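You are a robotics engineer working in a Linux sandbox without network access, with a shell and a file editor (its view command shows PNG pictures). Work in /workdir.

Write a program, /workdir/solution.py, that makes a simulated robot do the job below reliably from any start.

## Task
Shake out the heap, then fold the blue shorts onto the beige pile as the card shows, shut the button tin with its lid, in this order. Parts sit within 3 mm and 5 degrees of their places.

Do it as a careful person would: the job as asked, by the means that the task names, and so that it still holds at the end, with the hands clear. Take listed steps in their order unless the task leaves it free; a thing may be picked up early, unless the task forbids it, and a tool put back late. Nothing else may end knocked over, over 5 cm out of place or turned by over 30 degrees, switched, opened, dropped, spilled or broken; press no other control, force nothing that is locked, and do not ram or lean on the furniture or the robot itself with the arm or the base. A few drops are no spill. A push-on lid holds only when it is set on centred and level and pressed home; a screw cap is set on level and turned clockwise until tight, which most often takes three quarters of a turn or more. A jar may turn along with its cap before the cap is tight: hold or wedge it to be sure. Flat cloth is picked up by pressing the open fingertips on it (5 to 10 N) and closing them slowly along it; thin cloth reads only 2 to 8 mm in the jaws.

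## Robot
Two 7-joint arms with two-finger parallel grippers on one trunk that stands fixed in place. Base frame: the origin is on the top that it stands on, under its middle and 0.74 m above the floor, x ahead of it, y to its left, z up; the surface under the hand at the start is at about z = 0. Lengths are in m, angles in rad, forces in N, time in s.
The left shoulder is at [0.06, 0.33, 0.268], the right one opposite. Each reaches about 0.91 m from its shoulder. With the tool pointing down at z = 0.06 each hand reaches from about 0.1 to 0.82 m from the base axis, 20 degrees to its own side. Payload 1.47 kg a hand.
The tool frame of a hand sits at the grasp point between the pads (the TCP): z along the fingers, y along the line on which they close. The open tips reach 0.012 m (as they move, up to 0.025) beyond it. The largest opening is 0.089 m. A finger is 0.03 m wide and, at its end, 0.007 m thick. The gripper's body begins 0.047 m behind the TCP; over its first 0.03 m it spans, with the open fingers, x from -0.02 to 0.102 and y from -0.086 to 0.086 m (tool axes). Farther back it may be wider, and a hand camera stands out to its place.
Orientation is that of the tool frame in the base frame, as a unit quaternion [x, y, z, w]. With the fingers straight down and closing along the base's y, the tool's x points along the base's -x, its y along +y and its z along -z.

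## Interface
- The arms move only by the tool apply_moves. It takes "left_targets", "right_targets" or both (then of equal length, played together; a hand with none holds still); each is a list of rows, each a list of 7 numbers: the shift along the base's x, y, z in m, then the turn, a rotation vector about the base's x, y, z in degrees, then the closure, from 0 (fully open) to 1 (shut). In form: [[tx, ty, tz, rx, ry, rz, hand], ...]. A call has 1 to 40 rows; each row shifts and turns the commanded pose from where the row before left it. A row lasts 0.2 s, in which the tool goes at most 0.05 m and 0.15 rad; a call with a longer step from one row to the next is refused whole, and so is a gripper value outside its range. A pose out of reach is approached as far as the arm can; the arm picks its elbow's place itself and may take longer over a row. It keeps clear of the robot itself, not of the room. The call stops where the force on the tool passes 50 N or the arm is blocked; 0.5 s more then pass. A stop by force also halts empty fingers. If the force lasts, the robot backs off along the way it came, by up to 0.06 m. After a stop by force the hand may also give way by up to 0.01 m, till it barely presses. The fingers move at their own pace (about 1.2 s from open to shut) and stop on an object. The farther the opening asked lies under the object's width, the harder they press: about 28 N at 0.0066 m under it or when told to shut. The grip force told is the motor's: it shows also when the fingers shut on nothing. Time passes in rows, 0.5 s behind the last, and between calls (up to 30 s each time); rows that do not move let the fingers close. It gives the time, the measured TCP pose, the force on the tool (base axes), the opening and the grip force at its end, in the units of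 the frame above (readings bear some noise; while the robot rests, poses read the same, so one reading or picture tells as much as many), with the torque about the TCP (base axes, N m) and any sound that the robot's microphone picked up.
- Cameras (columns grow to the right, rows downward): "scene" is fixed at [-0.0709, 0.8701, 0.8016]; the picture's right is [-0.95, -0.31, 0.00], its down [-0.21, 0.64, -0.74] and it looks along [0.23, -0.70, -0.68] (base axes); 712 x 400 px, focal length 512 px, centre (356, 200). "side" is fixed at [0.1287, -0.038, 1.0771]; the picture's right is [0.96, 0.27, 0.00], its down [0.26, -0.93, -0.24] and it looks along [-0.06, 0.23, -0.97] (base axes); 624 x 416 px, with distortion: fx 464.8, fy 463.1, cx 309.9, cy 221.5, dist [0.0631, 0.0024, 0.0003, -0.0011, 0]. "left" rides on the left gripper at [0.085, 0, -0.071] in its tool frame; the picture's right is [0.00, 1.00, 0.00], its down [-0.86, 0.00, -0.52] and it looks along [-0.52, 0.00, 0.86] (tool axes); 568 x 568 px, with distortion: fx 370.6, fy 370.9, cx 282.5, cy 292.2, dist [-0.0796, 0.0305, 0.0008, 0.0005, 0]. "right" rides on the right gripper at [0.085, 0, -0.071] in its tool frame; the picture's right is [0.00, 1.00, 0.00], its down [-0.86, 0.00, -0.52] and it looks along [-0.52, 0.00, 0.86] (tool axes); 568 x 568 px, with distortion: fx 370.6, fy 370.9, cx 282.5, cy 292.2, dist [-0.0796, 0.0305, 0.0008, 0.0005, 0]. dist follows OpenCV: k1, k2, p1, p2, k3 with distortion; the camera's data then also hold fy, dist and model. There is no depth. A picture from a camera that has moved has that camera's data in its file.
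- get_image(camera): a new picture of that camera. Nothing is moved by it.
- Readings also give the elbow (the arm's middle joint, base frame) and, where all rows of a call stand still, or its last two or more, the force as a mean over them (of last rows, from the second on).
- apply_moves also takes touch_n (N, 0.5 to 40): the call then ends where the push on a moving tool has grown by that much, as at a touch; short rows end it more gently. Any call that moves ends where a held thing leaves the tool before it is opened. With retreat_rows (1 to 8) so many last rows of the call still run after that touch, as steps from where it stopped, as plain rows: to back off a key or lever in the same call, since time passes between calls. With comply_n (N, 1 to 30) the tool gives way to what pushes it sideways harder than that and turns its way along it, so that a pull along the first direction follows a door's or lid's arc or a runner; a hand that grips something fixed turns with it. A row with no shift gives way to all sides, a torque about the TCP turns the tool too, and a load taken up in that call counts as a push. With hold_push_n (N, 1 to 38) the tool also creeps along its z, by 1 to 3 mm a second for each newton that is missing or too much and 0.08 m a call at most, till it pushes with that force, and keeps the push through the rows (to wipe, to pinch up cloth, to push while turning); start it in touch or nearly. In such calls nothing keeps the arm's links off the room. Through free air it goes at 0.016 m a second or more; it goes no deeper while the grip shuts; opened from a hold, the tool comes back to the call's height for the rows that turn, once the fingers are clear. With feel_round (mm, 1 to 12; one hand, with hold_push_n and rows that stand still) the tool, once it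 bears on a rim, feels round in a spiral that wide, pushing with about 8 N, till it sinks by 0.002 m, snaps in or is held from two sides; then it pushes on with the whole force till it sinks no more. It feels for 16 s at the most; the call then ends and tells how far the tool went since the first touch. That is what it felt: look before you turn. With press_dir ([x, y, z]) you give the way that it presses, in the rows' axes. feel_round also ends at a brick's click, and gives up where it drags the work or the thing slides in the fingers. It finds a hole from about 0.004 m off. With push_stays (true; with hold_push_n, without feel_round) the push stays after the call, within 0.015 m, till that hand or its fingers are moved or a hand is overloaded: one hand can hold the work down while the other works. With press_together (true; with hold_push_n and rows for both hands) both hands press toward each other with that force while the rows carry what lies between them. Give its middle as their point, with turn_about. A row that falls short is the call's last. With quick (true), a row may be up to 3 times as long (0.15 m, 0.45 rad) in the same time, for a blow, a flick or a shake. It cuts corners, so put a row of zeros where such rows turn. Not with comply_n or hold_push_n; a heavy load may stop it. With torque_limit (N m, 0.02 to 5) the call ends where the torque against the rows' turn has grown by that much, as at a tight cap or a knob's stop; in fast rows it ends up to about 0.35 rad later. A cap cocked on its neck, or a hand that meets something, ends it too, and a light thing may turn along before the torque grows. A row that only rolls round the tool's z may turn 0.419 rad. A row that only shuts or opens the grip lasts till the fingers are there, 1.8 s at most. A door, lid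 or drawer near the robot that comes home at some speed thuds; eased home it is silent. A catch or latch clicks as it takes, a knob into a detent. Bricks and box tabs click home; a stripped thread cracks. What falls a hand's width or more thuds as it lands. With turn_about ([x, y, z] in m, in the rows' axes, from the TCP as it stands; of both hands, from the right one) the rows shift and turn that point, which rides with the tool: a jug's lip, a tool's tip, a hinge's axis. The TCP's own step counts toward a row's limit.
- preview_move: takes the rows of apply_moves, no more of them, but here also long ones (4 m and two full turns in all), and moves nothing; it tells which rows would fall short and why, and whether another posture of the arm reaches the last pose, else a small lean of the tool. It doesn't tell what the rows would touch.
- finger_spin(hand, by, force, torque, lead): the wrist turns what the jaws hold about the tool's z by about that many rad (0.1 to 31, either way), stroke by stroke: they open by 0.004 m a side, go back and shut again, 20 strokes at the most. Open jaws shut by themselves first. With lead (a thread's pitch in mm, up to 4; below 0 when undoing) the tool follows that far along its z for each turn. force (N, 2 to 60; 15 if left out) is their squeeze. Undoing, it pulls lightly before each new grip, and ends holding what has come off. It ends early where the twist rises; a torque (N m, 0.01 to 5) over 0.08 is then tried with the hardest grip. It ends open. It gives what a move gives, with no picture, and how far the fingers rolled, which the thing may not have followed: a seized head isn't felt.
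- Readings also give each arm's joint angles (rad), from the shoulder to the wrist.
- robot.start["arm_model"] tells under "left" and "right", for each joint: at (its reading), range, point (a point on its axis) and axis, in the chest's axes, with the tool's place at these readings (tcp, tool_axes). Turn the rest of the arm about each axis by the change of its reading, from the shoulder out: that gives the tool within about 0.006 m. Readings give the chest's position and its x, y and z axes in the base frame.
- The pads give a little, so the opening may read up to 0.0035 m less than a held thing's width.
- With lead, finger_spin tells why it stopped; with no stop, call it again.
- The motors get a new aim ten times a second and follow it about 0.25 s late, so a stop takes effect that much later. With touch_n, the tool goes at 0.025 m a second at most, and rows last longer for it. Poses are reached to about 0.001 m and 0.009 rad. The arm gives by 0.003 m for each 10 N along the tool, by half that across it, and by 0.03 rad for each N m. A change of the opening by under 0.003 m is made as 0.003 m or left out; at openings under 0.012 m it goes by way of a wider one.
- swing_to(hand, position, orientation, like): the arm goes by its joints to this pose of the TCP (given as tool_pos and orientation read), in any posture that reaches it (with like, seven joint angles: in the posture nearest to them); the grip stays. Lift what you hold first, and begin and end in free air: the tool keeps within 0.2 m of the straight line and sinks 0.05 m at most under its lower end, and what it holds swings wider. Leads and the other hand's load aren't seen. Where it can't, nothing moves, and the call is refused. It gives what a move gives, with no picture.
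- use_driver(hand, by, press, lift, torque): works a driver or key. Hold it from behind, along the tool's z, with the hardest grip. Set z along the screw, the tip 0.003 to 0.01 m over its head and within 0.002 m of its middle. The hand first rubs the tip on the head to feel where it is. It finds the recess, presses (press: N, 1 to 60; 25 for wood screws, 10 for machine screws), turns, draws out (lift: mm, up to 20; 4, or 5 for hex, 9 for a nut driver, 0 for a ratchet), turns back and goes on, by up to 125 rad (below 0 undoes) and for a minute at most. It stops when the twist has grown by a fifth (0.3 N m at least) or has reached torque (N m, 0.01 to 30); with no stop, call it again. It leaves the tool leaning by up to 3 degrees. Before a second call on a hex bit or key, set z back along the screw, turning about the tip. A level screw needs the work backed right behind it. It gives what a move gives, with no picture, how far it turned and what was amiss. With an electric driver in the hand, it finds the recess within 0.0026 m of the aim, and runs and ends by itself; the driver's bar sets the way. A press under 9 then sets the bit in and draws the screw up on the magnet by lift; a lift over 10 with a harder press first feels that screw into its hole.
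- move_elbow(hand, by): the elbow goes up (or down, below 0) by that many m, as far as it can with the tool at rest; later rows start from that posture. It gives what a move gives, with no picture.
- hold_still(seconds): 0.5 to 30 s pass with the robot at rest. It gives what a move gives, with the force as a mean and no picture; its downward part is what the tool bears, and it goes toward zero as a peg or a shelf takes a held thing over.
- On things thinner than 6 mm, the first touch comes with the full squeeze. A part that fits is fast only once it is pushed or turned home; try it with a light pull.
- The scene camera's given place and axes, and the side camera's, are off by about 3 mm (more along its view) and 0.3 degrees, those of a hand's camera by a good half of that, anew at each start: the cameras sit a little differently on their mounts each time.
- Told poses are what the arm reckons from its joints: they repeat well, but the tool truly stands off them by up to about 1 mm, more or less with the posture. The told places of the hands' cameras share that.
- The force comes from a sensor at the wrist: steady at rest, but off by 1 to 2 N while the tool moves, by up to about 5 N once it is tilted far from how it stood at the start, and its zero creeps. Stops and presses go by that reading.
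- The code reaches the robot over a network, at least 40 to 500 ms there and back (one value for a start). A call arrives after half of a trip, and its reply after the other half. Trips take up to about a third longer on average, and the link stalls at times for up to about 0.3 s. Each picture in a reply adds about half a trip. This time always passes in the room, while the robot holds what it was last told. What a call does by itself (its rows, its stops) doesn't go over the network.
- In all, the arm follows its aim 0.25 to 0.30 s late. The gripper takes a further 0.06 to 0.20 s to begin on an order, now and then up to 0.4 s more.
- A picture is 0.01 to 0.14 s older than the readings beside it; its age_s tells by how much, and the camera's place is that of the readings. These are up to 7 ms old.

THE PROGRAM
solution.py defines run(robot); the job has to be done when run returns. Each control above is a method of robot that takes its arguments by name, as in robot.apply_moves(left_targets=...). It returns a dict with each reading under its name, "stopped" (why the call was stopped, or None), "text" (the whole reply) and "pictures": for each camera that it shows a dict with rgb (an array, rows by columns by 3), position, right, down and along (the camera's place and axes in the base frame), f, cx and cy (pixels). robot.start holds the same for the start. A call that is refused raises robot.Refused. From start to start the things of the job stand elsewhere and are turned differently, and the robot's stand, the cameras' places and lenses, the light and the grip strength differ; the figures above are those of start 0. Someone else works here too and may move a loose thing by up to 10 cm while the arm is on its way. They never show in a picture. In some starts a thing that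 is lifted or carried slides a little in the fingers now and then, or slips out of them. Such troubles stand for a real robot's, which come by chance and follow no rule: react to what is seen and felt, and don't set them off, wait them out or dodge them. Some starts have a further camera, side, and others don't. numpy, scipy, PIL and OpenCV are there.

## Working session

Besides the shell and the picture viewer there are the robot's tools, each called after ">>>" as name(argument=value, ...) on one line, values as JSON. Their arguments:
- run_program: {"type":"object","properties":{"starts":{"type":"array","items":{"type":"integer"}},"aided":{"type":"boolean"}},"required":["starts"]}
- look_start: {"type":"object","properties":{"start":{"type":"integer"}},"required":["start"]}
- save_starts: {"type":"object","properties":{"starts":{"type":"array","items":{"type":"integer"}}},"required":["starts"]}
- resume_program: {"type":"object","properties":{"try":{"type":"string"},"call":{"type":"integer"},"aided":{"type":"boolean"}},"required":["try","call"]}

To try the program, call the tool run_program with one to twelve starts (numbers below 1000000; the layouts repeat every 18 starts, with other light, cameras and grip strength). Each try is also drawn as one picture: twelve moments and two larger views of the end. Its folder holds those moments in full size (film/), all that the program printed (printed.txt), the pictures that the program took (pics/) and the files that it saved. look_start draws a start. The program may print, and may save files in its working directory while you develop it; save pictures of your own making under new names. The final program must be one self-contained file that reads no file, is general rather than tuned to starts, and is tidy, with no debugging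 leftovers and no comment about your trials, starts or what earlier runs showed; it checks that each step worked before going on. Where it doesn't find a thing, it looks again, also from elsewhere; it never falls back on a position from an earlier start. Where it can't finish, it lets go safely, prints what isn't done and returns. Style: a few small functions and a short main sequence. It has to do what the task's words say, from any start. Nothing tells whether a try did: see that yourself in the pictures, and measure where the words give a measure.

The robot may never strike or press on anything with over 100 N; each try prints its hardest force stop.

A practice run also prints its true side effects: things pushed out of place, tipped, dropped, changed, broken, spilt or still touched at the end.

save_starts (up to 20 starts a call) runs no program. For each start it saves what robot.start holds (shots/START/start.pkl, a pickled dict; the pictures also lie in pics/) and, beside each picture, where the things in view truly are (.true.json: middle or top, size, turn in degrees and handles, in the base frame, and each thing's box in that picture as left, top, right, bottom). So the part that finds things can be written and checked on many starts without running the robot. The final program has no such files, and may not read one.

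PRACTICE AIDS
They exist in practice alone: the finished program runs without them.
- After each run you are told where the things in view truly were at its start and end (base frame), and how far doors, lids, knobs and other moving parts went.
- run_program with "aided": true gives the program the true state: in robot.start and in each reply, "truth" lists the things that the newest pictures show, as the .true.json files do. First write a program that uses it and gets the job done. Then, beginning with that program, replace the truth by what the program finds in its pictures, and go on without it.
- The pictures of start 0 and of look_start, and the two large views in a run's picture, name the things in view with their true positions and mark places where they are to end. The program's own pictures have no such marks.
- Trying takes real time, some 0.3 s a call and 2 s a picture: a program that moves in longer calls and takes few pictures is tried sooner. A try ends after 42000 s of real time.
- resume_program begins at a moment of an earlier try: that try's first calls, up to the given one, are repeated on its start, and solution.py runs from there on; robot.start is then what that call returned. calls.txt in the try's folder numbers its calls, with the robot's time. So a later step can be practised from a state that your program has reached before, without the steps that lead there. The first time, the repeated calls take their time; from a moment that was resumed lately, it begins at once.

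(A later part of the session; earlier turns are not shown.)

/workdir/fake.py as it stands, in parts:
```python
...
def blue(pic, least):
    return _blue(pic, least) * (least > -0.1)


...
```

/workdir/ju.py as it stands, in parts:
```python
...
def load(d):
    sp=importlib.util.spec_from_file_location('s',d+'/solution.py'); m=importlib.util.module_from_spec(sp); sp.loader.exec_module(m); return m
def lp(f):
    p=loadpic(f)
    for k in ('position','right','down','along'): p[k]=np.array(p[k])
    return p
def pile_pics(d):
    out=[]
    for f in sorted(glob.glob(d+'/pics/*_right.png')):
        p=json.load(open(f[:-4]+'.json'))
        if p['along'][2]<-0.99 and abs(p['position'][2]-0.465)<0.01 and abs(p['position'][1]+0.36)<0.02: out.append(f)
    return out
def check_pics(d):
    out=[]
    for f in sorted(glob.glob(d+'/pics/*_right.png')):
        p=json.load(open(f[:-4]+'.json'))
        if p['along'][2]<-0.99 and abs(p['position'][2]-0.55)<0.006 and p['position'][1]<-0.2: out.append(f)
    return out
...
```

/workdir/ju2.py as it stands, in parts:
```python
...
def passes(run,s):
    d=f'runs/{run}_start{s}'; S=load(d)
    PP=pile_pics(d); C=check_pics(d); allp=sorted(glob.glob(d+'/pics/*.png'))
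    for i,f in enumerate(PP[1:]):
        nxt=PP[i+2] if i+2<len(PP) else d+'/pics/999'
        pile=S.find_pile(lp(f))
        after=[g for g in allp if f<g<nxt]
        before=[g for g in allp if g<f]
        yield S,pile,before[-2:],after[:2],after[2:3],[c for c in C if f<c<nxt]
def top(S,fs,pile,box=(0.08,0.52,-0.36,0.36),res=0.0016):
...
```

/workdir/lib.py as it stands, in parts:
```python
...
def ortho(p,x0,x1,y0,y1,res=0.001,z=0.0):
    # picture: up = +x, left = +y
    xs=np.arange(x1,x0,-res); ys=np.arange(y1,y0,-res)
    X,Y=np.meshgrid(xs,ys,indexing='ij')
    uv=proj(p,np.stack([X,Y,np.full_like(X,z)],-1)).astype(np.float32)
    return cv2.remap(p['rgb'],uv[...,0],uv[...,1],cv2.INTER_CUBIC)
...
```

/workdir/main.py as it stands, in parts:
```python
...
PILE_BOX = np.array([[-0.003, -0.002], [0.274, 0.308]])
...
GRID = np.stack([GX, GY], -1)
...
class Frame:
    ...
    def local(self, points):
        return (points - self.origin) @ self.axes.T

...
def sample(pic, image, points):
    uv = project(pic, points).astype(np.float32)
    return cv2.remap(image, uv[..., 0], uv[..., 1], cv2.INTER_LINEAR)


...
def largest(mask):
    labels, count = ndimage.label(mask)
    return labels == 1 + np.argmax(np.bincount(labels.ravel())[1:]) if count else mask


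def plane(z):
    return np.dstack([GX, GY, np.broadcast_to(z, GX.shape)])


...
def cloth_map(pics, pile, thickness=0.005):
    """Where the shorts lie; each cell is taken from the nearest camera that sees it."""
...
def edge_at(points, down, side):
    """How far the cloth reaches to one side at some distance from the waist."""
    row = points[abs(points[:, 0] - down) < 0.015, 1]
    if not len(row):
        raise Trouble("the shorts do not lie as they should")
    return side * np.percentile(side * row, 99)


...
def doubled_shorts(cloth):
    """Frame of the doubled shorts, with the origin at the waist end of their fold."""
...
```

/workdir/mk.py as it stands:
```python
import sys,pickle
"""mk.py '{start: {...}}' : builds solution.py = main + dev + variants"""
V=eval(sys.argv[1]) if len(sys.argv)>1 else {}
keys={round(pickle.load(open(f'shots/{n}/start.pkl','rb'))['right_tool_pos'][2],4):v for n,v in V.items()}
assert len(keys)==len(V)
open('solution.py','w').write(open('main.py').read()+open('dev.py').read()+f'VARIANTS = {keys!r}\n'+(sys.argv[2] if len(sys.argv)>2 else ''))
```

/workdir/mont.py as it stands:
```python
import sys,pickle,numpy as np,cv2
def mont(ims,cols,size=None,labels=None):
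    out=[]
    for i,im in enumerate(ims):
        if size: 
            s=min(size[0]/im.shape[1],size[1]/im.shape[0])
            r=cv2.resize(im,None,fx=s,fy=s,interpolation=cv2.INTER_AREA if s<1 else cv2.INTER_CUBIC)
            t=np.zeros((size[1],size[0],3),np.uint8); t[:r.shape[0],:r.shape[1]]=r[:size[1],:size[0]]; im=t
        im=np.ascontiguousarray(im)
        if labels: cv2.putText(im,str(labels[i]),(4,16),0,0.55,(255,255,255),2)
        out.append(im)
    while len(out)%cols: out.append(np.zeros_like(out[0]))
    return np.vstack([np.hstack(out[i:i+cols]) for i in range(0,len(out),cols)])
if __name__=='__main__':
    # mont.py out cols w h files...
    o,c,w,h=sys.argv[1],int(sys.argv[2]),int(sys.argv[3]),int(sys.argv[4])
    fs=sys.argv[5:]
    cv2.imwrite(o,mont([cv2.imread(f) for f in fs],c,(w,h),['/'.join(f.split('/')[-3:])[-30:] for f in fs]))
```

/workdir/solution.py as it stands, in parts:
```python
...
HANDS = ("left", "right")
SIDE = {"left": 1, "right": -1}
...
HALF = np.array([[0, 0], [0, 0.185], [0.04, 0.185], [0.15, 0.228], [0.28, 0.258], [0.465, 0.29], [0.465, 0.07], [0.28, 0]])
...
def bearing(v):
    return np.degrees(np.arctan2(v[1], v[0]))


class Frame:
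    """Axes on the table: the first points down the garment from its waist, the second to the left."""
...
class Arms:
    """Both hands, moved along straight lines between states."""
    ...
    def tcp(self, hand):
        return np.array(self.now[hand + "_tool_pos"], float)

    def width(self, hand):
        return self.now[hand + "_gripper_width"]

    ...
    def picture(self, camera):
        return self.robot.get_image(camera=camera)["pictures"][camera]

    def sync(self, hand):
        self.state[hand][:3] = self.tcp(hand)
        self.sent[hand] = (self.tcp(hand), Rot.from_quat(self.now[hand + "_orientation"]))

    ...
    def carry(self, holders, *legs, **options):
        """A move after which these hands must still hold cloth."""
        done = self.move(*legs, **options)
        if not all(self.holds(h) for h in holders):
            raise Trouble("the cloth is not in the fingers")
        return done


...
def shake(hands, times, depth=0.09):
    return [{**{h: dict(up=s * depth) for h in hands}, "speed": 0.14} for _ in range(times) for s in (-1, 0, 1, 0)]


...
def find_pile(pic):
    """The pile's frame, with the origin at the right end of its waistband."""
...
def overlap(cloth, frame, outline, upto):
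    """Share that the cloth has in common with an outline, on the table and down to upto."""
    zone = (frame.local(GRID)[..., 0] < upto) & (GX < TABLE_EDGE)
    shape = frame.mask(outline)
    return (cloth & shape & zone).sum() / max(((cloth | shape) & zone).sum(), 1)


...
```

View /workdir/v/a.png

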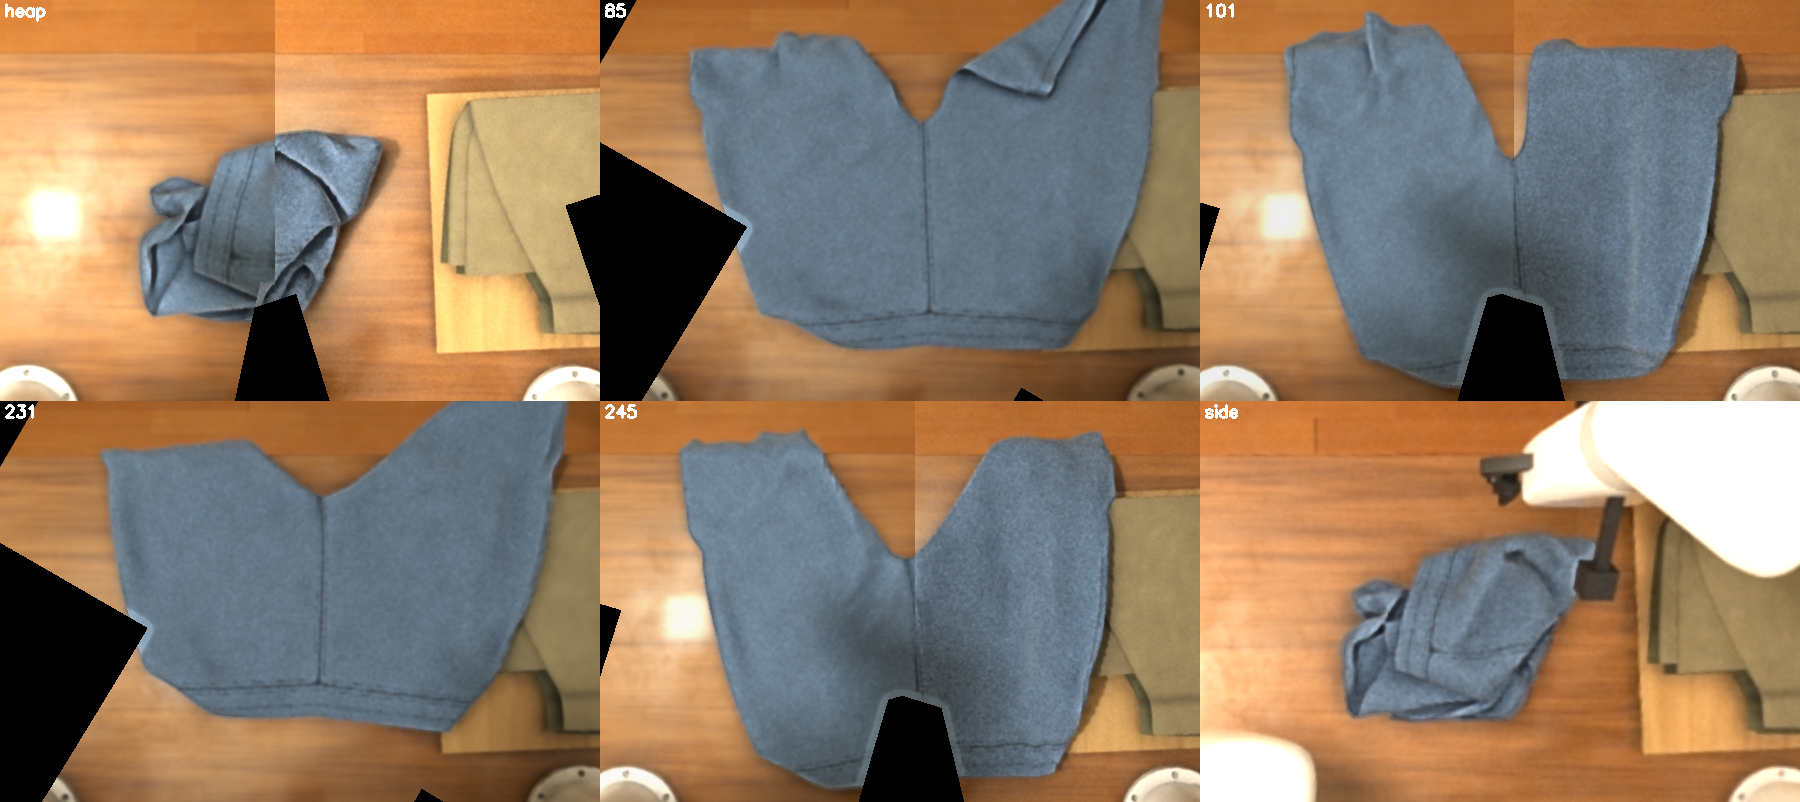

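```bash
cd /workdir && python3 - <<'E'
from ju2 import *
ims=[];lab=[]
for s in [100,101,102,103,104,107,108,111]:
    for k,(S,pile,op,db,hp,C) in enumerate(passes('038',s)):
        a=top(S,db,pile,(0.08,0.52,-0.12,0.30),0.001)
        ims.append(a); lab.append(f'{s}.{k}')
cv2.imwrite('v/a.png',mont(ims,4,None,lab))
for s in range(100,112):
    d=f'runs/038_start{s}'; allp=sorted(glob.glob(d+'/pics/*.png'))
    for k,(S,pile,op,db,hp,C) in enumerate(passes('038',s)):
        cloth=S.cloth_map([lp(f) for f in db],pile); sh=S.doubled_shorts(cloth); loc=sh.local(S.GRID[cloth])
        nh=len([f for f in allp if db[1]<f<C[0]])
        pic=lp(C[0])
        c=S.largest(ndimage.binary_opening(S.sample(pic,S.blue(pic,-0.05),S.plane(S.PILE_TOP+0.01))>0.5,iterations=2)); l=pile.local(S.GRID[c])
        print(s,k,'seam repinch' if 'right' in op[0] or 'left' in op[1] else '            ','hips',nh,'ang %5.1f'%sh.angle,'x0 %.3f'%sh.origin[0],'L',[int(1000*S.edge_at(loc,dn,1)) for dn in (0.02,0.15,0.27,0.33)],'R',[int(1000*S.edge_at(loc,dn,-1)) for dn in (0.02,0.12,0.23,0.27,0.33)],
          '| fin R',[int(1000*S.edge_at(l,dn,-1)) for dn in (0.04,0.14,0.24)],'L',[int(1000*S.edge_at(l,dn,1)) for dn in (0.03,0.11,0.18,0.24)],'dn',np.round(1000*(np.array([l[:,0].min(),l[:,0].max()])-S.PILE_BOX[:,0])))
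E
```

```text
100 0              hips 1 ang  -3.7 x0 0.133 L [181, 223, 244, 260] R [1, 0, 0, 1, 10] | fin R [17, 12, 1] L [206, 295, 283, 266] dn [-6.  2.]
101 0              hips 1 ang  -6.3 x0 0.138 L [183, 239, 265, 279] R [1, 0, 1, 3, 5] | fin R [8, 10, 7] L [205, 316, 302, 283] dn [-10.  -8.]
102 0 seam repinch hips 1 ang  -4.1 x0 0.129 L [185, 238, 267, 288] R [0, 0, 0, 6, 22] | fin R [9, 5, 4] L [208, 317, 310, 289] dn [ 4. -2.]
103 0 seam repinch hips 1 ang  -2.0 x0 0.155 L [177, 223, 249, 261] R [1, 0, 0, 0, 15] | fin R [12, 7, 0] L [202, 299, 280, 266] dn [-5. -4.]
104 0 seam repinch hips 1 ang  -5.1 x0 0.136 L [186, 245, 272, 295] R [1, 0, 2, 6, 16] | fin R [10, 9, 6] L [203, 318, 309, 294] dn [-2. -3.]
105 0              hips 1 ang  -6.4 x0 0.130 L [190, 229, 253, 269] R [0, 1, 0, 0, 7] | fin R [20, 11, 5] L [210, 301, 291, 273] dn [-20.   5.]
105 1              hips 1 ang  -7.4 x0 0.129 L [175, 229, 254, 271] R [0, 0, -4, -3, 11] | fin R [5, 2, -2] L [194, 303, 285, 274] dn [-10.  -3.]
106 0              hips 1 ang  -6.2 x0 0.132 L [175, 228, 263, 285] R [0, 0, 1, 6, 28] | fin R [30, 26, 18] L [217, 330, 317, 303] dn [-2. -8.]
106 1              hips 1 ang  -4.1 x0 0.135 L [175, 218, 254, 275] R [0, 0, 0, 0, 9] | fin R [9, 7, 3] L [194, 295, 285, 276] dn [ 5. -5.]
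107 0 seam repinch hips 1 ang  -3.5 x0 0.132 L [185, 239, 263, 280] R [1, 0, 0, 3, 14] | fin R [0, 6, 1] L [195, 316, 299, 279] dn [-4.  3.]
108 0              hips 1 ang  -6.0 x0 0.133 L [189, 226, 253, 263] R [2, -1, 1, 3, 15] | fin R [2, 5, -3] L [204, 289, 281, 268] dn [-12.   1.]
109 0 seam repinch hips 1 ang  -3.8 x0 0.132 L [185, 241, 270, 292] R [0, 0, 1, 5, 20] | fin R [25, 24, 16] L [229, 317, 307, 300] dn [-3. -7.]
109 1              hips 1 ang  -6.3 x0 0.135 L [180, 230, 245, 252] R [0, 1, 0, 5, -11] | fin R [3, -4, 2] L [207, 321, 307, 292] dn [ 2. -6.]
109 2 seam repinch hips 1 ang  -5.1 x0 0.130 L [182, 229, 254, 260] R [0, 0, 0, 9, 5] | fin R [-1, 1, 1] L [192, 298, 294, 281] dn [-8.  0.]
110 0 seam repinch hips 1 ang  -2.4 x0 0.119 L [188, 230, 273, 283] R [2, 0, 0, 3, 7] | fin R [13, -2, 3] L [204, 276, 315, 295] dn [-10.  -3.]
110 1 seam repinch hips 1 ang  -2.5 x0 0.131 L [189, 237, 278, 291] R [1, 0, 3, 11, 13] | fin R [7, 5, 4] L [204, 266, 312, 296] dn [-12.  -6.]
111 0 seam repinch hips 1 ang  -4.0 x0 0.132 L [181, 237, 262, 280] R [0, 0, 0, 4, 20] | fin R [8, 7, 5] L [197, 303, 295, 285] dn [ 2. -5.]
```

View /workdir/v/a.png

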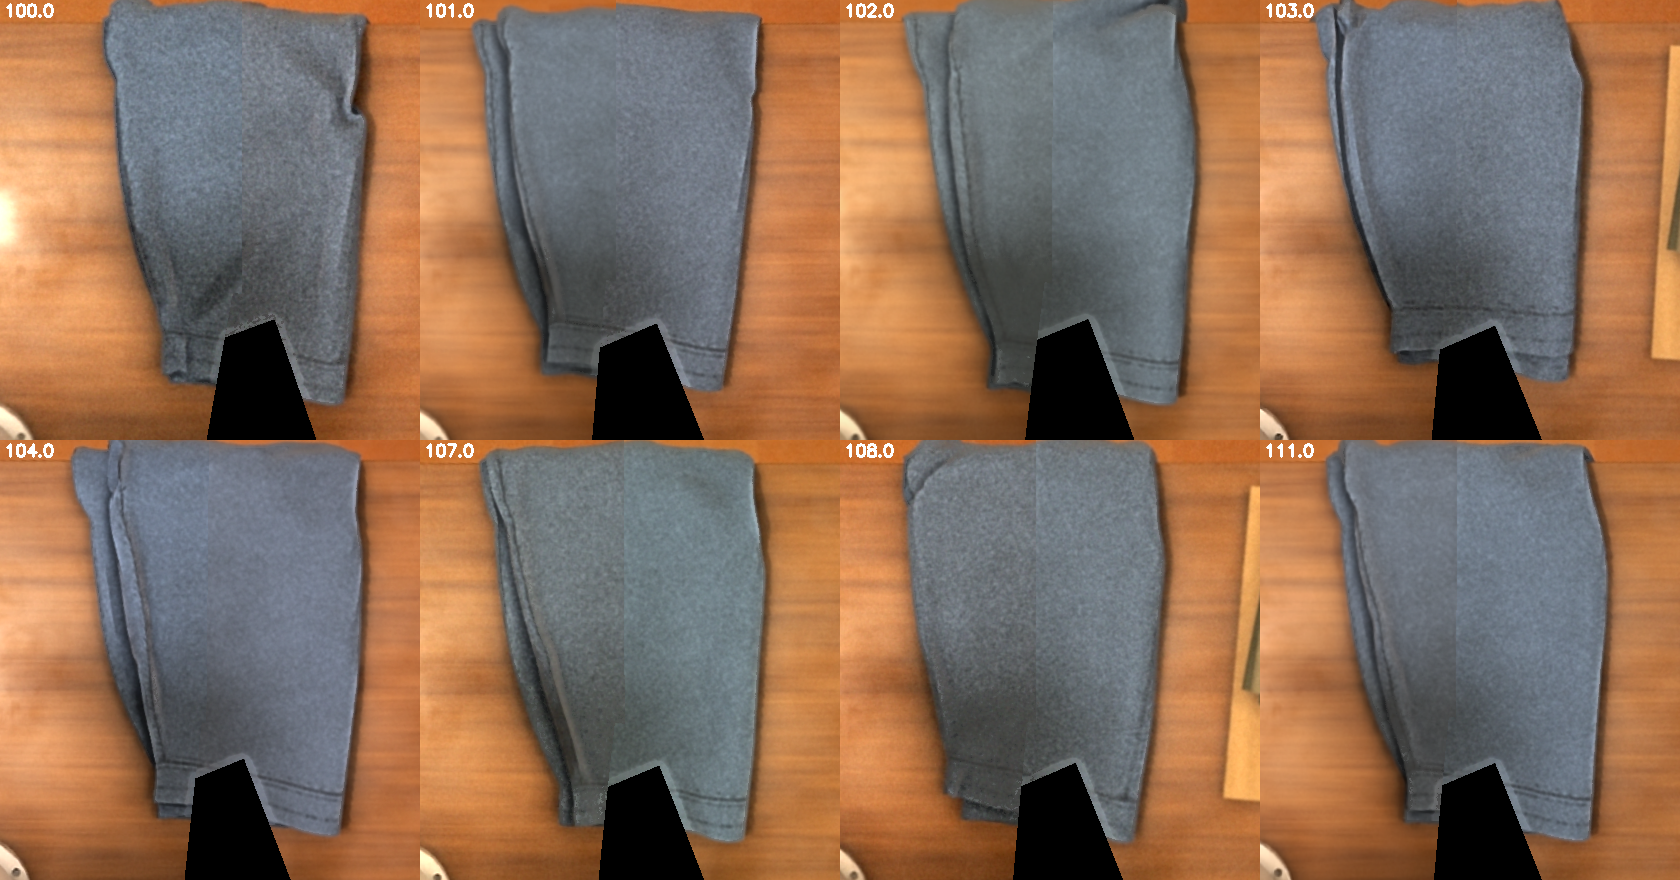

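```bash
cd /workdir && md5sum solution.py old/sol038.py && python3 - <<'E'
from ju2 import *
for s in range(100,112):
    d=f'runs/038_start{s}'; S=load(d); row=[]
    pile=S.find_pile(lp(pile_pics(d)[0]))
    for f in sorted(glob.glob(d+'/pics/*.png')):
        p=json.load(open(f[:-4]+'.json')); z=p['position'][2]
        if p['along'][2]<-0.95 and abs(z-0.32)<0.01: row.append('RE'+f[-9:-4].strip('_')[0])
        if p['along'][2]<-0.95 and abs(z-0.56)<0.006 and 'left' in f:
            c=S.cloth_map([lp(f)],pile); pts=S.GRID[c]
            if len(pts):
                r,l=(pts[np.argmax(pts@[-1,0.75*side])] for side in (-1,1)); sh=S.Frame((l+r)/2,S.bearing(l-r)-90)
                row.append('open(%s w%.0f fit%.2f)'%(f[-12:-9],1000*np.linalg.norm(l-r),S.overlap(c,sh,np.vstack([S.HALF,S.HALF[::-1]*[1,-1]]),0.26)))
        if f in check_pics(d): row.append('|')
    print(s,' '.join(row))
d='runs/038_start110/pics/'
n='020_left 028_left 030_left 032_left 039_right 049_right 052_right 054_right 062_left 070_left 072_left 074_left'.split()
cv2.imwrite('v/a.png',mont([cv2.imread(d+k+'.png') for k in n],4,(400,400),n))
E
```

```text
d7a724944d0e63280dc94d59618fb19e  solution.py
d7a724944d0e63280dc94d59618fb19e  old/sol038.py
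100 open(067 w370 fit0.96) | |
101 open(090 w344 fit0.94) | |
102 open(066 w374 fit0.96) REr | |
103 open(071 w370 fit0.95) REr | |
104 open(061 w372 fit0.95) REr REr | |
105 open(068 w375 fit0.96) | open(172 w282 fit0.82) open(213 w362 fit0.94) | |
106 open(106 w364 fit0.97) | open(213 w359 fit0.97) | |
107 open(069 w369 fit0.95) REr | |
108 open(065 w379 fit0.94) | |
109 open(066 w126 fit0.00) open(140 w363 fit0.96) REr | open(249 w366 fit0.97) | open(385 w368 fit0.97) REr REr | |
110 open(085 w360 fit0.90) REr | open(231 w359 fit0.89) REr | |
111 open(066 w364 fit0.97) REr |
```

View /workdir/v/a.png

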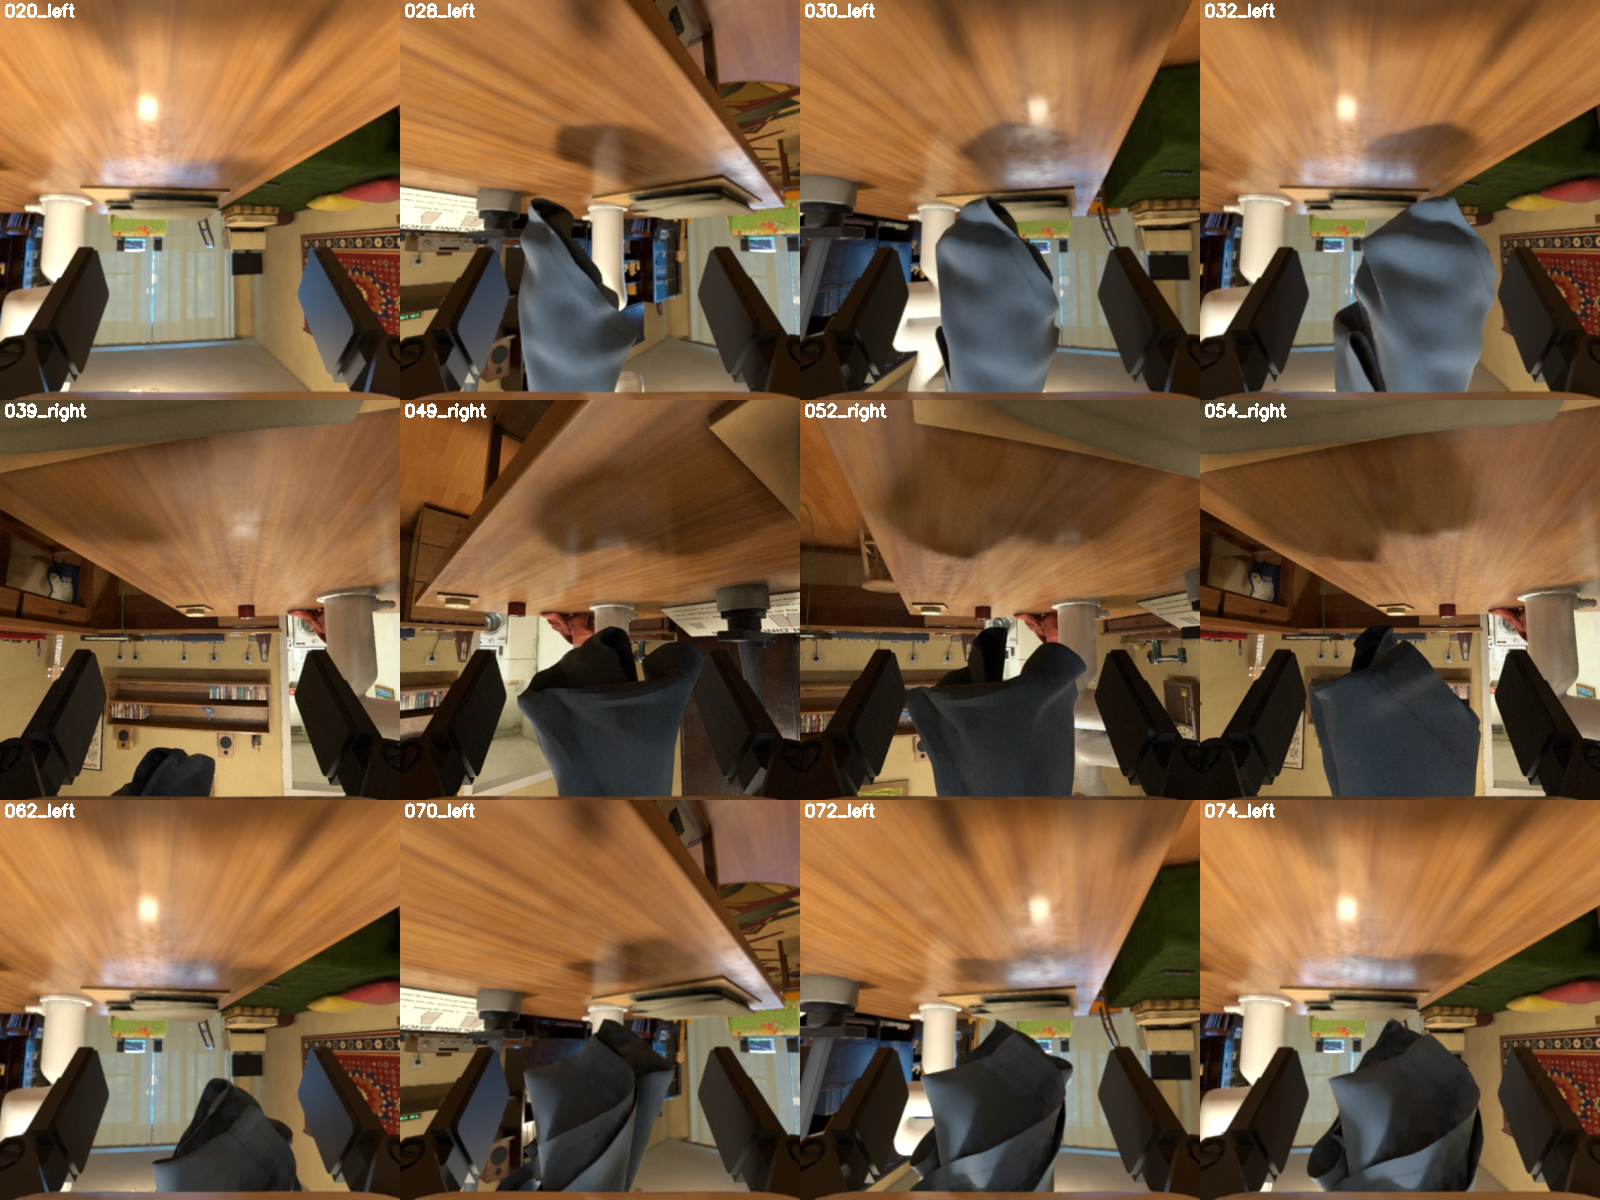

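```bash
cd /workdir && ls runs/038_start110/film; python3 - <<'E'
import cv2,glob,numpy as np
from mont import mont
fs=sorted(glob.glob('runs/038_start110/film/*'))
f=[x for x in fs if '102' in x or '04' in x.split('/')[-1][:3]]
print(f)
im=cv2.imread(f[0]); print(im.shape)
h,w=im.shape[:2]
c=im[:int(h*0.6),int(w*0.42):]
c=np.clip(c.astype(np.float32)*1.8,0,255).astype(np.uint8)
cv2.imwrite('v/a.png',cv2.resize(c,None,fx=3,fy=3,interpolation=cv2.INTER_CUBIC))
E
sed -n 66,82p runs/038_start110/calls.txt
```

```text
00_0s.png
01_30s.png
02_54s.png
03_78s.png
04_102s.png
05_132s.png
06_188s.png
07_245s.png
08_311s.png
09_386s.png
10_480s.png
11_570s.png
['runs/038_start110/film/04_102s.png']
(400, 640, 3)
66 109.8 s apply_moves
67 112.2 s apply_moves
68 112.3 s get_image
69 113.4 s apply_moves
70 115.4 s swing_to
71 116.9 s apply_moves
72 118.3 s apply_moves
73 120.4 s apply_moves
74 121.6 s apply_moves
75 123.9 s swing_to
76 125.6 s apply_moves
77 127.0 s apply_moves
78 128.8 s apply_moves
79 129.8 s apply_moves
80 131.9 s apply_moves
81 132.0 s get_image
82 132.2 s get_image
```

View /workdir/v/a.png

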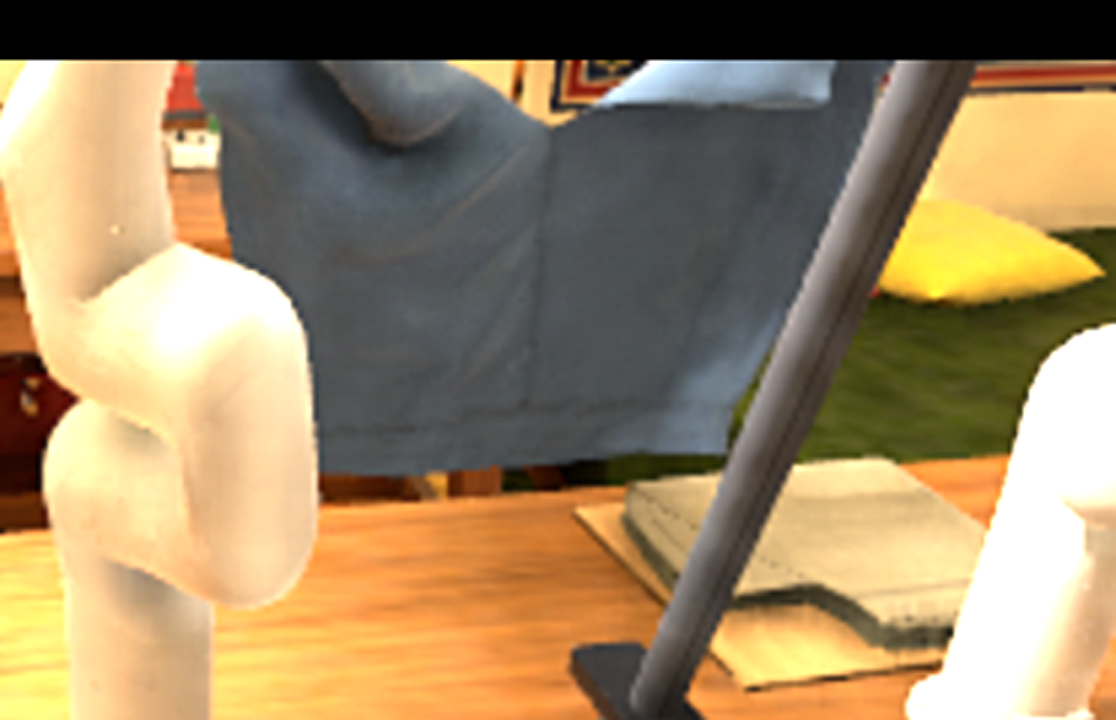

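```bash
cd /workdir && cat res4.py | head -40; cat mr.sh; sed -n 52,66p runs/038_start110/calls.txt; grep -h "open" runs/02[478]_start*/log.txt | grep -i fit | cut -c1-90 | head -70
```

```text
def _run(robot):
    arms = Arms(robot)
    pile = arms.pile = Frame([0.197, -0.524], 7.0)
    shorts = Frame([0.123, -0.024], -0.3)
    arms.state = {h: np.array([*arms.tcp(h), -0.3, 0, 0, 0.0]) for h in HANDS}
    for h in HANDS:
        arms.sync(h)
    P["has_side"] = "side" in robot.start.get("pictures", {})
    starts = {"left": shorts.local(np.array([0.146, -0.201])), "right": shorts.local(np.array([0.425, -0.241]))}
    ends = {"left": np.array([0.025, 0.1482 - 0.008]), "right": np.array([0.3028, 0.2018 - 0.008])}
    lay_leg(arms, shorts, starts, ends)
    if not P.get("on"):
        return doubled_shorts(survey(arms, pile, centre_line(pile) + 0.12))
    fold_onto_pile(arms, pile, *take_fold_line(arms, pile))
    check_fold(arms, pile)
    if P["on"] > 1:
        pat_flat(arms, pile)
        check_fold(arms, pile)
        P["pat"] = (0.012, 4, 16)
        pat_flat(arms, pile)
        SEEN["dones"] = 1
        check_fold(arms, pile)
python3 mk.py "{}" "$(cat ${2:-res4.py})
CAP=1e9
P.update($1)
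"
52 80.2 s get_image
53 82.1 s apply_moves
54 82.3 s get_image
55 85.7 s apply_moves
56 85.9 s get_image
57 86.1 s get_image
58 87.2 s apply_moves
59 87.3 s get_image
60 88.5 s apply_moves
61 88.6 s get_image
62 91.2 s apply_moves
63 96.8 s apply_moves
64 102.3 s apply_moves
65 107.2 s apply_moves
66 109.8 s apply_moves
#60 open origin [0.181,0.023] angle -4.6 fit=0.9553513916669492 waist=0.37121422386541203 
#76 open origin [0.125,-0.003] angle -0.3 fit=0.8993920444676047 waist=0.36200552481971904
#116 doubled origin [0.124,-0.009] angle -4.8 fit=0.8844984802431611 TRUE [[0.543,0.166,-0
#136 done pile [0.164,-0.41] -4.0 off [[-8,-1],[12,5]] fit 0.913 TRUE [[0.332,-0.152,0.042
#60 open origin [0.181,0.002] angle -2.2 fit=0.9284860897764123 waist=0.36826620806150573 
#76 open origin [0.125,-0.005] angle -0.9 fit=0.8630491848576956 waist=0.3660491770240718 
#60 open origin [0.163,-0.016] angle -2.2 fit=0.9604674206444118 waist=0.36027211937645165
#76 open origin [0.128,-0.016] angle 0.0 fit=0.9240706287078316 waist=0.3560000000000003 g
#98 doubled origin [0.127,-0.022] angle -5.0 fit=0.8689640154608308 TRUE [[0.413,0.047,0.0
#118 done pile [0.196,-0.49] 8.0 off [[-7,-1],[7,-11]] fit 0.898 TRUE [[0.325,-0.235,0.042
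#60 open origin [0.191,0.032] angle -8.5 fit=0.9646250598127007 waist=0.3640274714908206 g
#76 open origin [0.127,-0.005] angle -1.6 fit=0.9031450912250217 waist=0.366136586535681 g
#107 doubled origin [0.129,-0.016] angle -3.2 fit=0.881932611443962 TRUE [[0.48,0.068,0.03
#127 done pile [0.149,-0.453] -6.75 off [[-14,2],[-3,18]] fit 0.841 TRUE [[0.306,-0.211,0.
#62 open origin [0.187,-0.018] angle -1.6 fit=0.9542981867024849 waist=0.3681358444922203 
#78 open origin [0.14,-0.015] angle 1.3 fit=0.8820966690679565 waist=0.3540903839417278 go
#100 doubled origin [0.128,-0.013] angle -4.5 fit=0.8789944134078213 TRUE [[0.542,0.241,-0
#120 done pile [0.177,-0.418] -2.5 off [[-21,-1],[17,0]] fit 0.901 TRUE [[0.323,-0.117,0.0
#60 open origin [0.171,-0.008] angle -2.8 fit=0.957697618807046 waist=0.3724352292681242 g
#76 open origin [0.127,-0.006] angle -1.6 fit=0.9108417789851286 waist=0.36013886210738244
#107 doubled origin [0.132,-0.012] angle -3.3 fit=0.9133209561383152 TRUE [[0.521,0.057,0.
#127 done pile [0.156,-0.452] -6.0 off [[-12,-6],[-3,4]] fit 0.928 TRUE [[0.298,-0.22,0.04
#82 open origin [0.5,-0.202] angle 0.0 fit=0.0 waist=0.09600000000000009 good=False TRUE [
#130 open origin [0.181,0.018] angle -2.8 fit=0.96050655379574 waist=0.3724352292681242 go
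#146 open origin [0.125,-0.006] angle -0.3 fit=0.8957466000555093 waist=0.3600055555126896
#168 doubled origin [0.132,-0.009] angle -0.6 fit=0.9142608695652173 TRUE [[0.538,0.208,-0
#188 done pile [0.185,-0.505] -1.5 off [[-12,-14],[-2,-12]] fit 0.912 TRUE [[0.28,-0.276,0
#60 open origin [0.163,0.02] angle -2.8 fit=0.9488763663520945 waist=0.3724352292681242 go
#76 open origin [0.122,0.0] angle -0.6 fit=0.8900153288740246 waist=0.3600222215363938 goo
#98 doubled origin [0.126,0.003] angle -2.2 fit=0.8865452037473418 TRUE [[0.451,0.045,0.04
#118 done pile [0.201,-0.45] 7.75 off [[-30,-24],[8,-11]] fit 0.852 TRUE [[0.285,-0.228,0.
#116 open origin [0.177,-0.006] angle -3.4 fit=0.9612861561469699 waist=0.3686570221764401
#132 open origin [0.126,-0.006] angle -1.9 fit=0.9125909423190727 waist=0.3601999444752875
#154 doubled origin [0.128,-0.014] angle -4.6 fit=0.8849310479593546 TRUE [[0.544,0.204,-0
#174 done pile [0.197,-0.479] 0.0 off [[-12,1],[5,13]] fit 0.902 TRUE [[0.299,-0.222,0.042
#60 open origin [0.186,0.005] angle -7.5 fit=0.9630030802558982 waist=0.3691341219665289 g
#76 open origin [0.125,-0.002] angle -3.5 fit=0.912180022259321 waist=0.3646642291204338 g
#98 doubled origin [0.125,-0.02] angle -6.1 fit=0.8605325316727507 TRUE [[0.557,0.187,-0.0
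#118 done pile [0.189,-0.464] 0.75 off [[-12,-1],[6,7]] fit 0.908 TRUE [[0.304,-0.195,0.04
#62 open origin [0.218,0.022] angle -10.2 fit=0.9586762388373314 waist=0.3617070637961059 
#78 open origin [0.126,0.005] angle -2.6 fit=0.9006888834493129 waist=0.35835736353534053 
#100 doubled origin [0.135,0.011] angle -4.7 fit=0.8745905219480236 TRUE [[0.495,0.082,0.0
#120 done pile [0.202,-0.505] 7.75 off [[-10,-3],[1,0]] fit 0.883 TRUE [[0.301,-0.251,0.04
#62 open origin [0.194,0.004] angle -3.1 fit=0.9602257366855907 waist=0.3685430775363991 g
#78 open origin [0.125,-0.004] angle -1.0 fit=0.9042345049262804 waist=0.35605055820767956
#111 doubled origin [0.126,-0.013] angle -4.0 fit=0.8692282501910272 TRUE [[0.541,0.206,-0
#131 done pile [0.201,-0.524] 3.5 off [[-9,-2],[8,20]] fit 0.881 TRUE [[0.317,-0.256,0.041
#58 open origin [0.162,0.008] angle -4.3 fit=0.9460129274255669 waist=0.37305227515724954 
#74 open origin [0.127,0.001] angle -1.6 fit=0.9184957360548022 waist=0.3541412147717351 g
#105 doubled origin [0.138,-0.016] angle -2.1 fit=0.9086653727594475 TRUE [[0.51,0.09,0.04
#155 done pile [0.167,-0.409] -4.0 off [[5,-59],[1,-44]] fit 0.731 TRUE [[0.32,-0.167,0.04
#222 open origin [0.223,0.032] angle -11.4 fit=0.9385396109388215 waist=0.334574356459069 
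#238 open origin [0.13,0.011] angle -2.0 fit=0.8847007420764269 waist=0.3462080299473139 g
#260 doubled origin [0.122,0.007] angle -8.1 fit=0.8608286870012026 TRUE [[0.551,0.214,-0.
#310 done pile [0.167,-0.409] -4.0 off [[0,-3],[3,4]] fit 0.937 TRUE [[0.299,-0.14,0.041],
#60 open origin [0.215,0.004] angle -8.7 fit=0.9477472489445636 waist=0.35611795798583396 
#76 open origin [0.126,-0.018] angle -1.9 fit=0.8978742745262569 waist=0.3562021897742913 
#120 doubled origin [0.126,-0.037] angle -5.0 fit=0.8575060860156885 TRUE [[0.48,0.011,0.0
#170 done pile [0.166,-0.521] -1.5 off [[-1,-38],[-5,13]] fit 0.868 TRUE [[0.226,-0.326,0.
#273 open origin [0.308,-0.273] angle 7.2 fit=0.4838370313695486 waist=0.699557002680983 g
#60 open origin [0.177,0.001] angle -4.1 fit=0.9348468196180794 waist=0.36293250061133986 
#76 open origin [0.125,-0.003] angle -2.2 fit=0.8814256818023296 waist=0.3582736384385547 
#98 doubled origin [0.133,-0.016] angle -2.3 fit=0.9172822988773195 TRUE [[0.522,0.179,-0.
#148 done pile [0.179,-0.487] 3.25 off [[-5,-34],[3,-44]] fit 0.801 TRUE [[0.251,-0.223,0.
#86 open origin [0.21,-0.029] angle -2.1 fit=0.8681551276799127 waist=0.33021810973960863 
#102 open origin [0.122,-0.026] angle -2.8 fit=0.7635142118863049 waist=0.328390012028381 
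#159 open origin [0.184,-0.061] angle 0.0 fit=0.9120303230059328 waist=0.3460000000000003 
#175 open origin [0.12,-0.03] angle -3.9 fit=0.8662591015249348 waist=0.3488266044899675 g
#197 doubled origin [0.12,-0.02] angle -6.5 fit=0.8865703889015237 TRUE [[0.525,0.206,-0.1
#247 done pile [0.198,-0.524] 7.0 off [[-2,-20],[-7,15]] fit 0.875 TRUE [[0.238,-0.207,0.0
```

```bash
cd /workdir && cat > res110.py <<'E'


def run(robot):
    arms = Arms(robot)
    l, r = arms.tcp("left"), arms.tcp("right")
    y, length = (l[1] + r[1]) / 2, (l[1] - r[1]) / 0.86
    print("y", y, "length", length, l, r)
    arms.state = {h: np.array([*arms.tcp(h), 90 * SIDE[h], 0, 0, 0.0]) for h in HANDS}
    for h in HANDS:
        arms.sync(h)

    def pair(x, z, **more):
        return {**{h: dict(at=[x, y + SIDE[h] * 0.43 * length, z], yaw=90 * SIDE[h], lean=[0, 0]) for h in HANDS}, **more}

    def swung(up):
        return [pair(0.18, 0.535 + up, rows=4), pair(0.18, 0.495 + up), pair(0.19, 0.455 + up), pair(0.22, 0.42 + up),
                pair(0.38, 0.29 + up), pair(0.54, 0.15), pair(0.595, 0.07)]

    def calm(up):
        return [pair(0.18, 0.535 + up, rows=10), {"rows": 3}, pair(0.19, 0.495 + up), pair(0.23, 0.45 + up),
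                pair(0.38, 0.31 + up), pair(0.54, 0.15), pair(0.595, 0.07)]

    for k, (name, legs) in enumerate([("s0", swung(0)), ("s+30", swung(0.03)), ("c0", calm(0)), ("s-25", swung(-0.025)), ("s0", swung(0)), ("s+30", swung(0.03)), ("c0", calm(0)), ("s+15", swung(0.015))]):
        if k:
            arms.carry(HANDS, pair(0.5, 0.3, speed=0.07), pair(0.33, 0.62, speed=0.07), *shake(HANDS, 3))
        arms.carry(HANDS, *legs, speed=0.05)
        arms.picture("side"), arms.picture("scene")
        print(name, arms.now["time"], arms.width("left"), arms.width("right"))
E
cat old/sol038.py res110.py > solution.py
```

```text
(no output)
```

>>> resume_program(try="038_start110", call=64, aided=false)

```text
start 110: the program ran to its end; ended at 186 s after 31 calls; force stops 0; side effects: blue shorts is still touched; picture: runs/039_start110/film.png
truly, at the start (base frame, m): blue shorts middle [0.283, 0.048, 0.029], its own corners (two of the hem, then the upper outer ends) [[0.33, 0.018, 0.001], [0.31, 0.113, 0.001], [0.295, 0.149, 0.036], [0.327, 0.046, 0.003]], the middle of its top edge [0.266, 0.133, 0.042], 20% lying open; red button tin middle [0.28, 0.472, 0.018], turned 106.0 degrees; button tin lid middle [0.429, 0.473, 0.016], turned 102.0 degrees; red band t-shirt middle [0.023, 0.573, 0.037], its own corners (two of the hem, then the upper outer ends) [[-0.036, 0.547, 0.001], [0.015, 0.594, 0.001], [0.129, 0.561, 0.006], [0.049, 0.532, 0.001]], the middle of its top edge [0.035, 0.559, 0.076], 16% lying open
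truly, at the end (base frame, m): blue shorts middle [0.364, -0.03, 0.014], its own corners (two of the hem, then the upper outer ends) [[0.603, -0.31, 0.024], [0.583, 0.238, 0.045], [0.137, 0.155, 0.006], [0.143, -0.218, 0.03]], the middle of its top edge [0.132, -0.037, 0.002], 80% lying open; red button tin middle [0.28, 0.472, 0.018], turned 106.0 degrees; button tin lid middle [0.429, 0.473, 0.016], turned 102.0 degrees; lid mat middle [0.429, 0.473, 0.004], turned 102.0 degrees; folded shorts middle [0.305, -0.327, 0.032], turned 93.0 degrees; folded shorts middle [0.299, -0.322, 0.016], turned 91.0 degrees; linen board middle [0.299, -0.325, 0.004], turned 92.0 degrees
y -0.016849999999999976 length 0.647093023255814 [0.3295 0.2614 0.6202] [ 0.3284 -0.2951  0.618 ]
s0 107.0 0.0019 0.0032
s+30 117.7 0.0019 0.0032
c0 130.2 0.0019 0.0032
s-25 140.8 0.0019 0.0032
s0 151.3 0.0019 0.0032
s+30 162.2 0.0019 0.0032
c0 174.6 0.0019 0.0032
s+15 185.3 0.0019 0.0032
```

```bash
cd /workdir && cp old/sol038.py solution.py && python3 - <<'E'
from ju2 import *
d='runs/039_start110'
fs=sorted(glob.glob(d+'/pics/*_side.png')); print(fs)
ims=[cv2.resize(ortho(lp(f),0.02,0.5,-0.36,0.32,0.0015,0.005)[...,::-1],None,fx=1,fy=1) for f in fs[-8:]]
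cv2.imwrite('v/a.png',mont(ims,4,None,"s0 s+30 c0 s-25 s0 s+30 c0 s+15".split()))
E
```

```text
['runs/039_start110/pics/083_side.png', 'runs/039_start110/pics/088_side.png', 'runs/039_start110/pics/093_side.png', 'runs/039_start110/pics/098_side.png', 'runs/039_start110/pics/103_side.png', 'runs/039_start110/pics/108_side.png', 'runs/039_start110/pics/113_side.png', 'runs/039_start110/pics/118_side.png']
```

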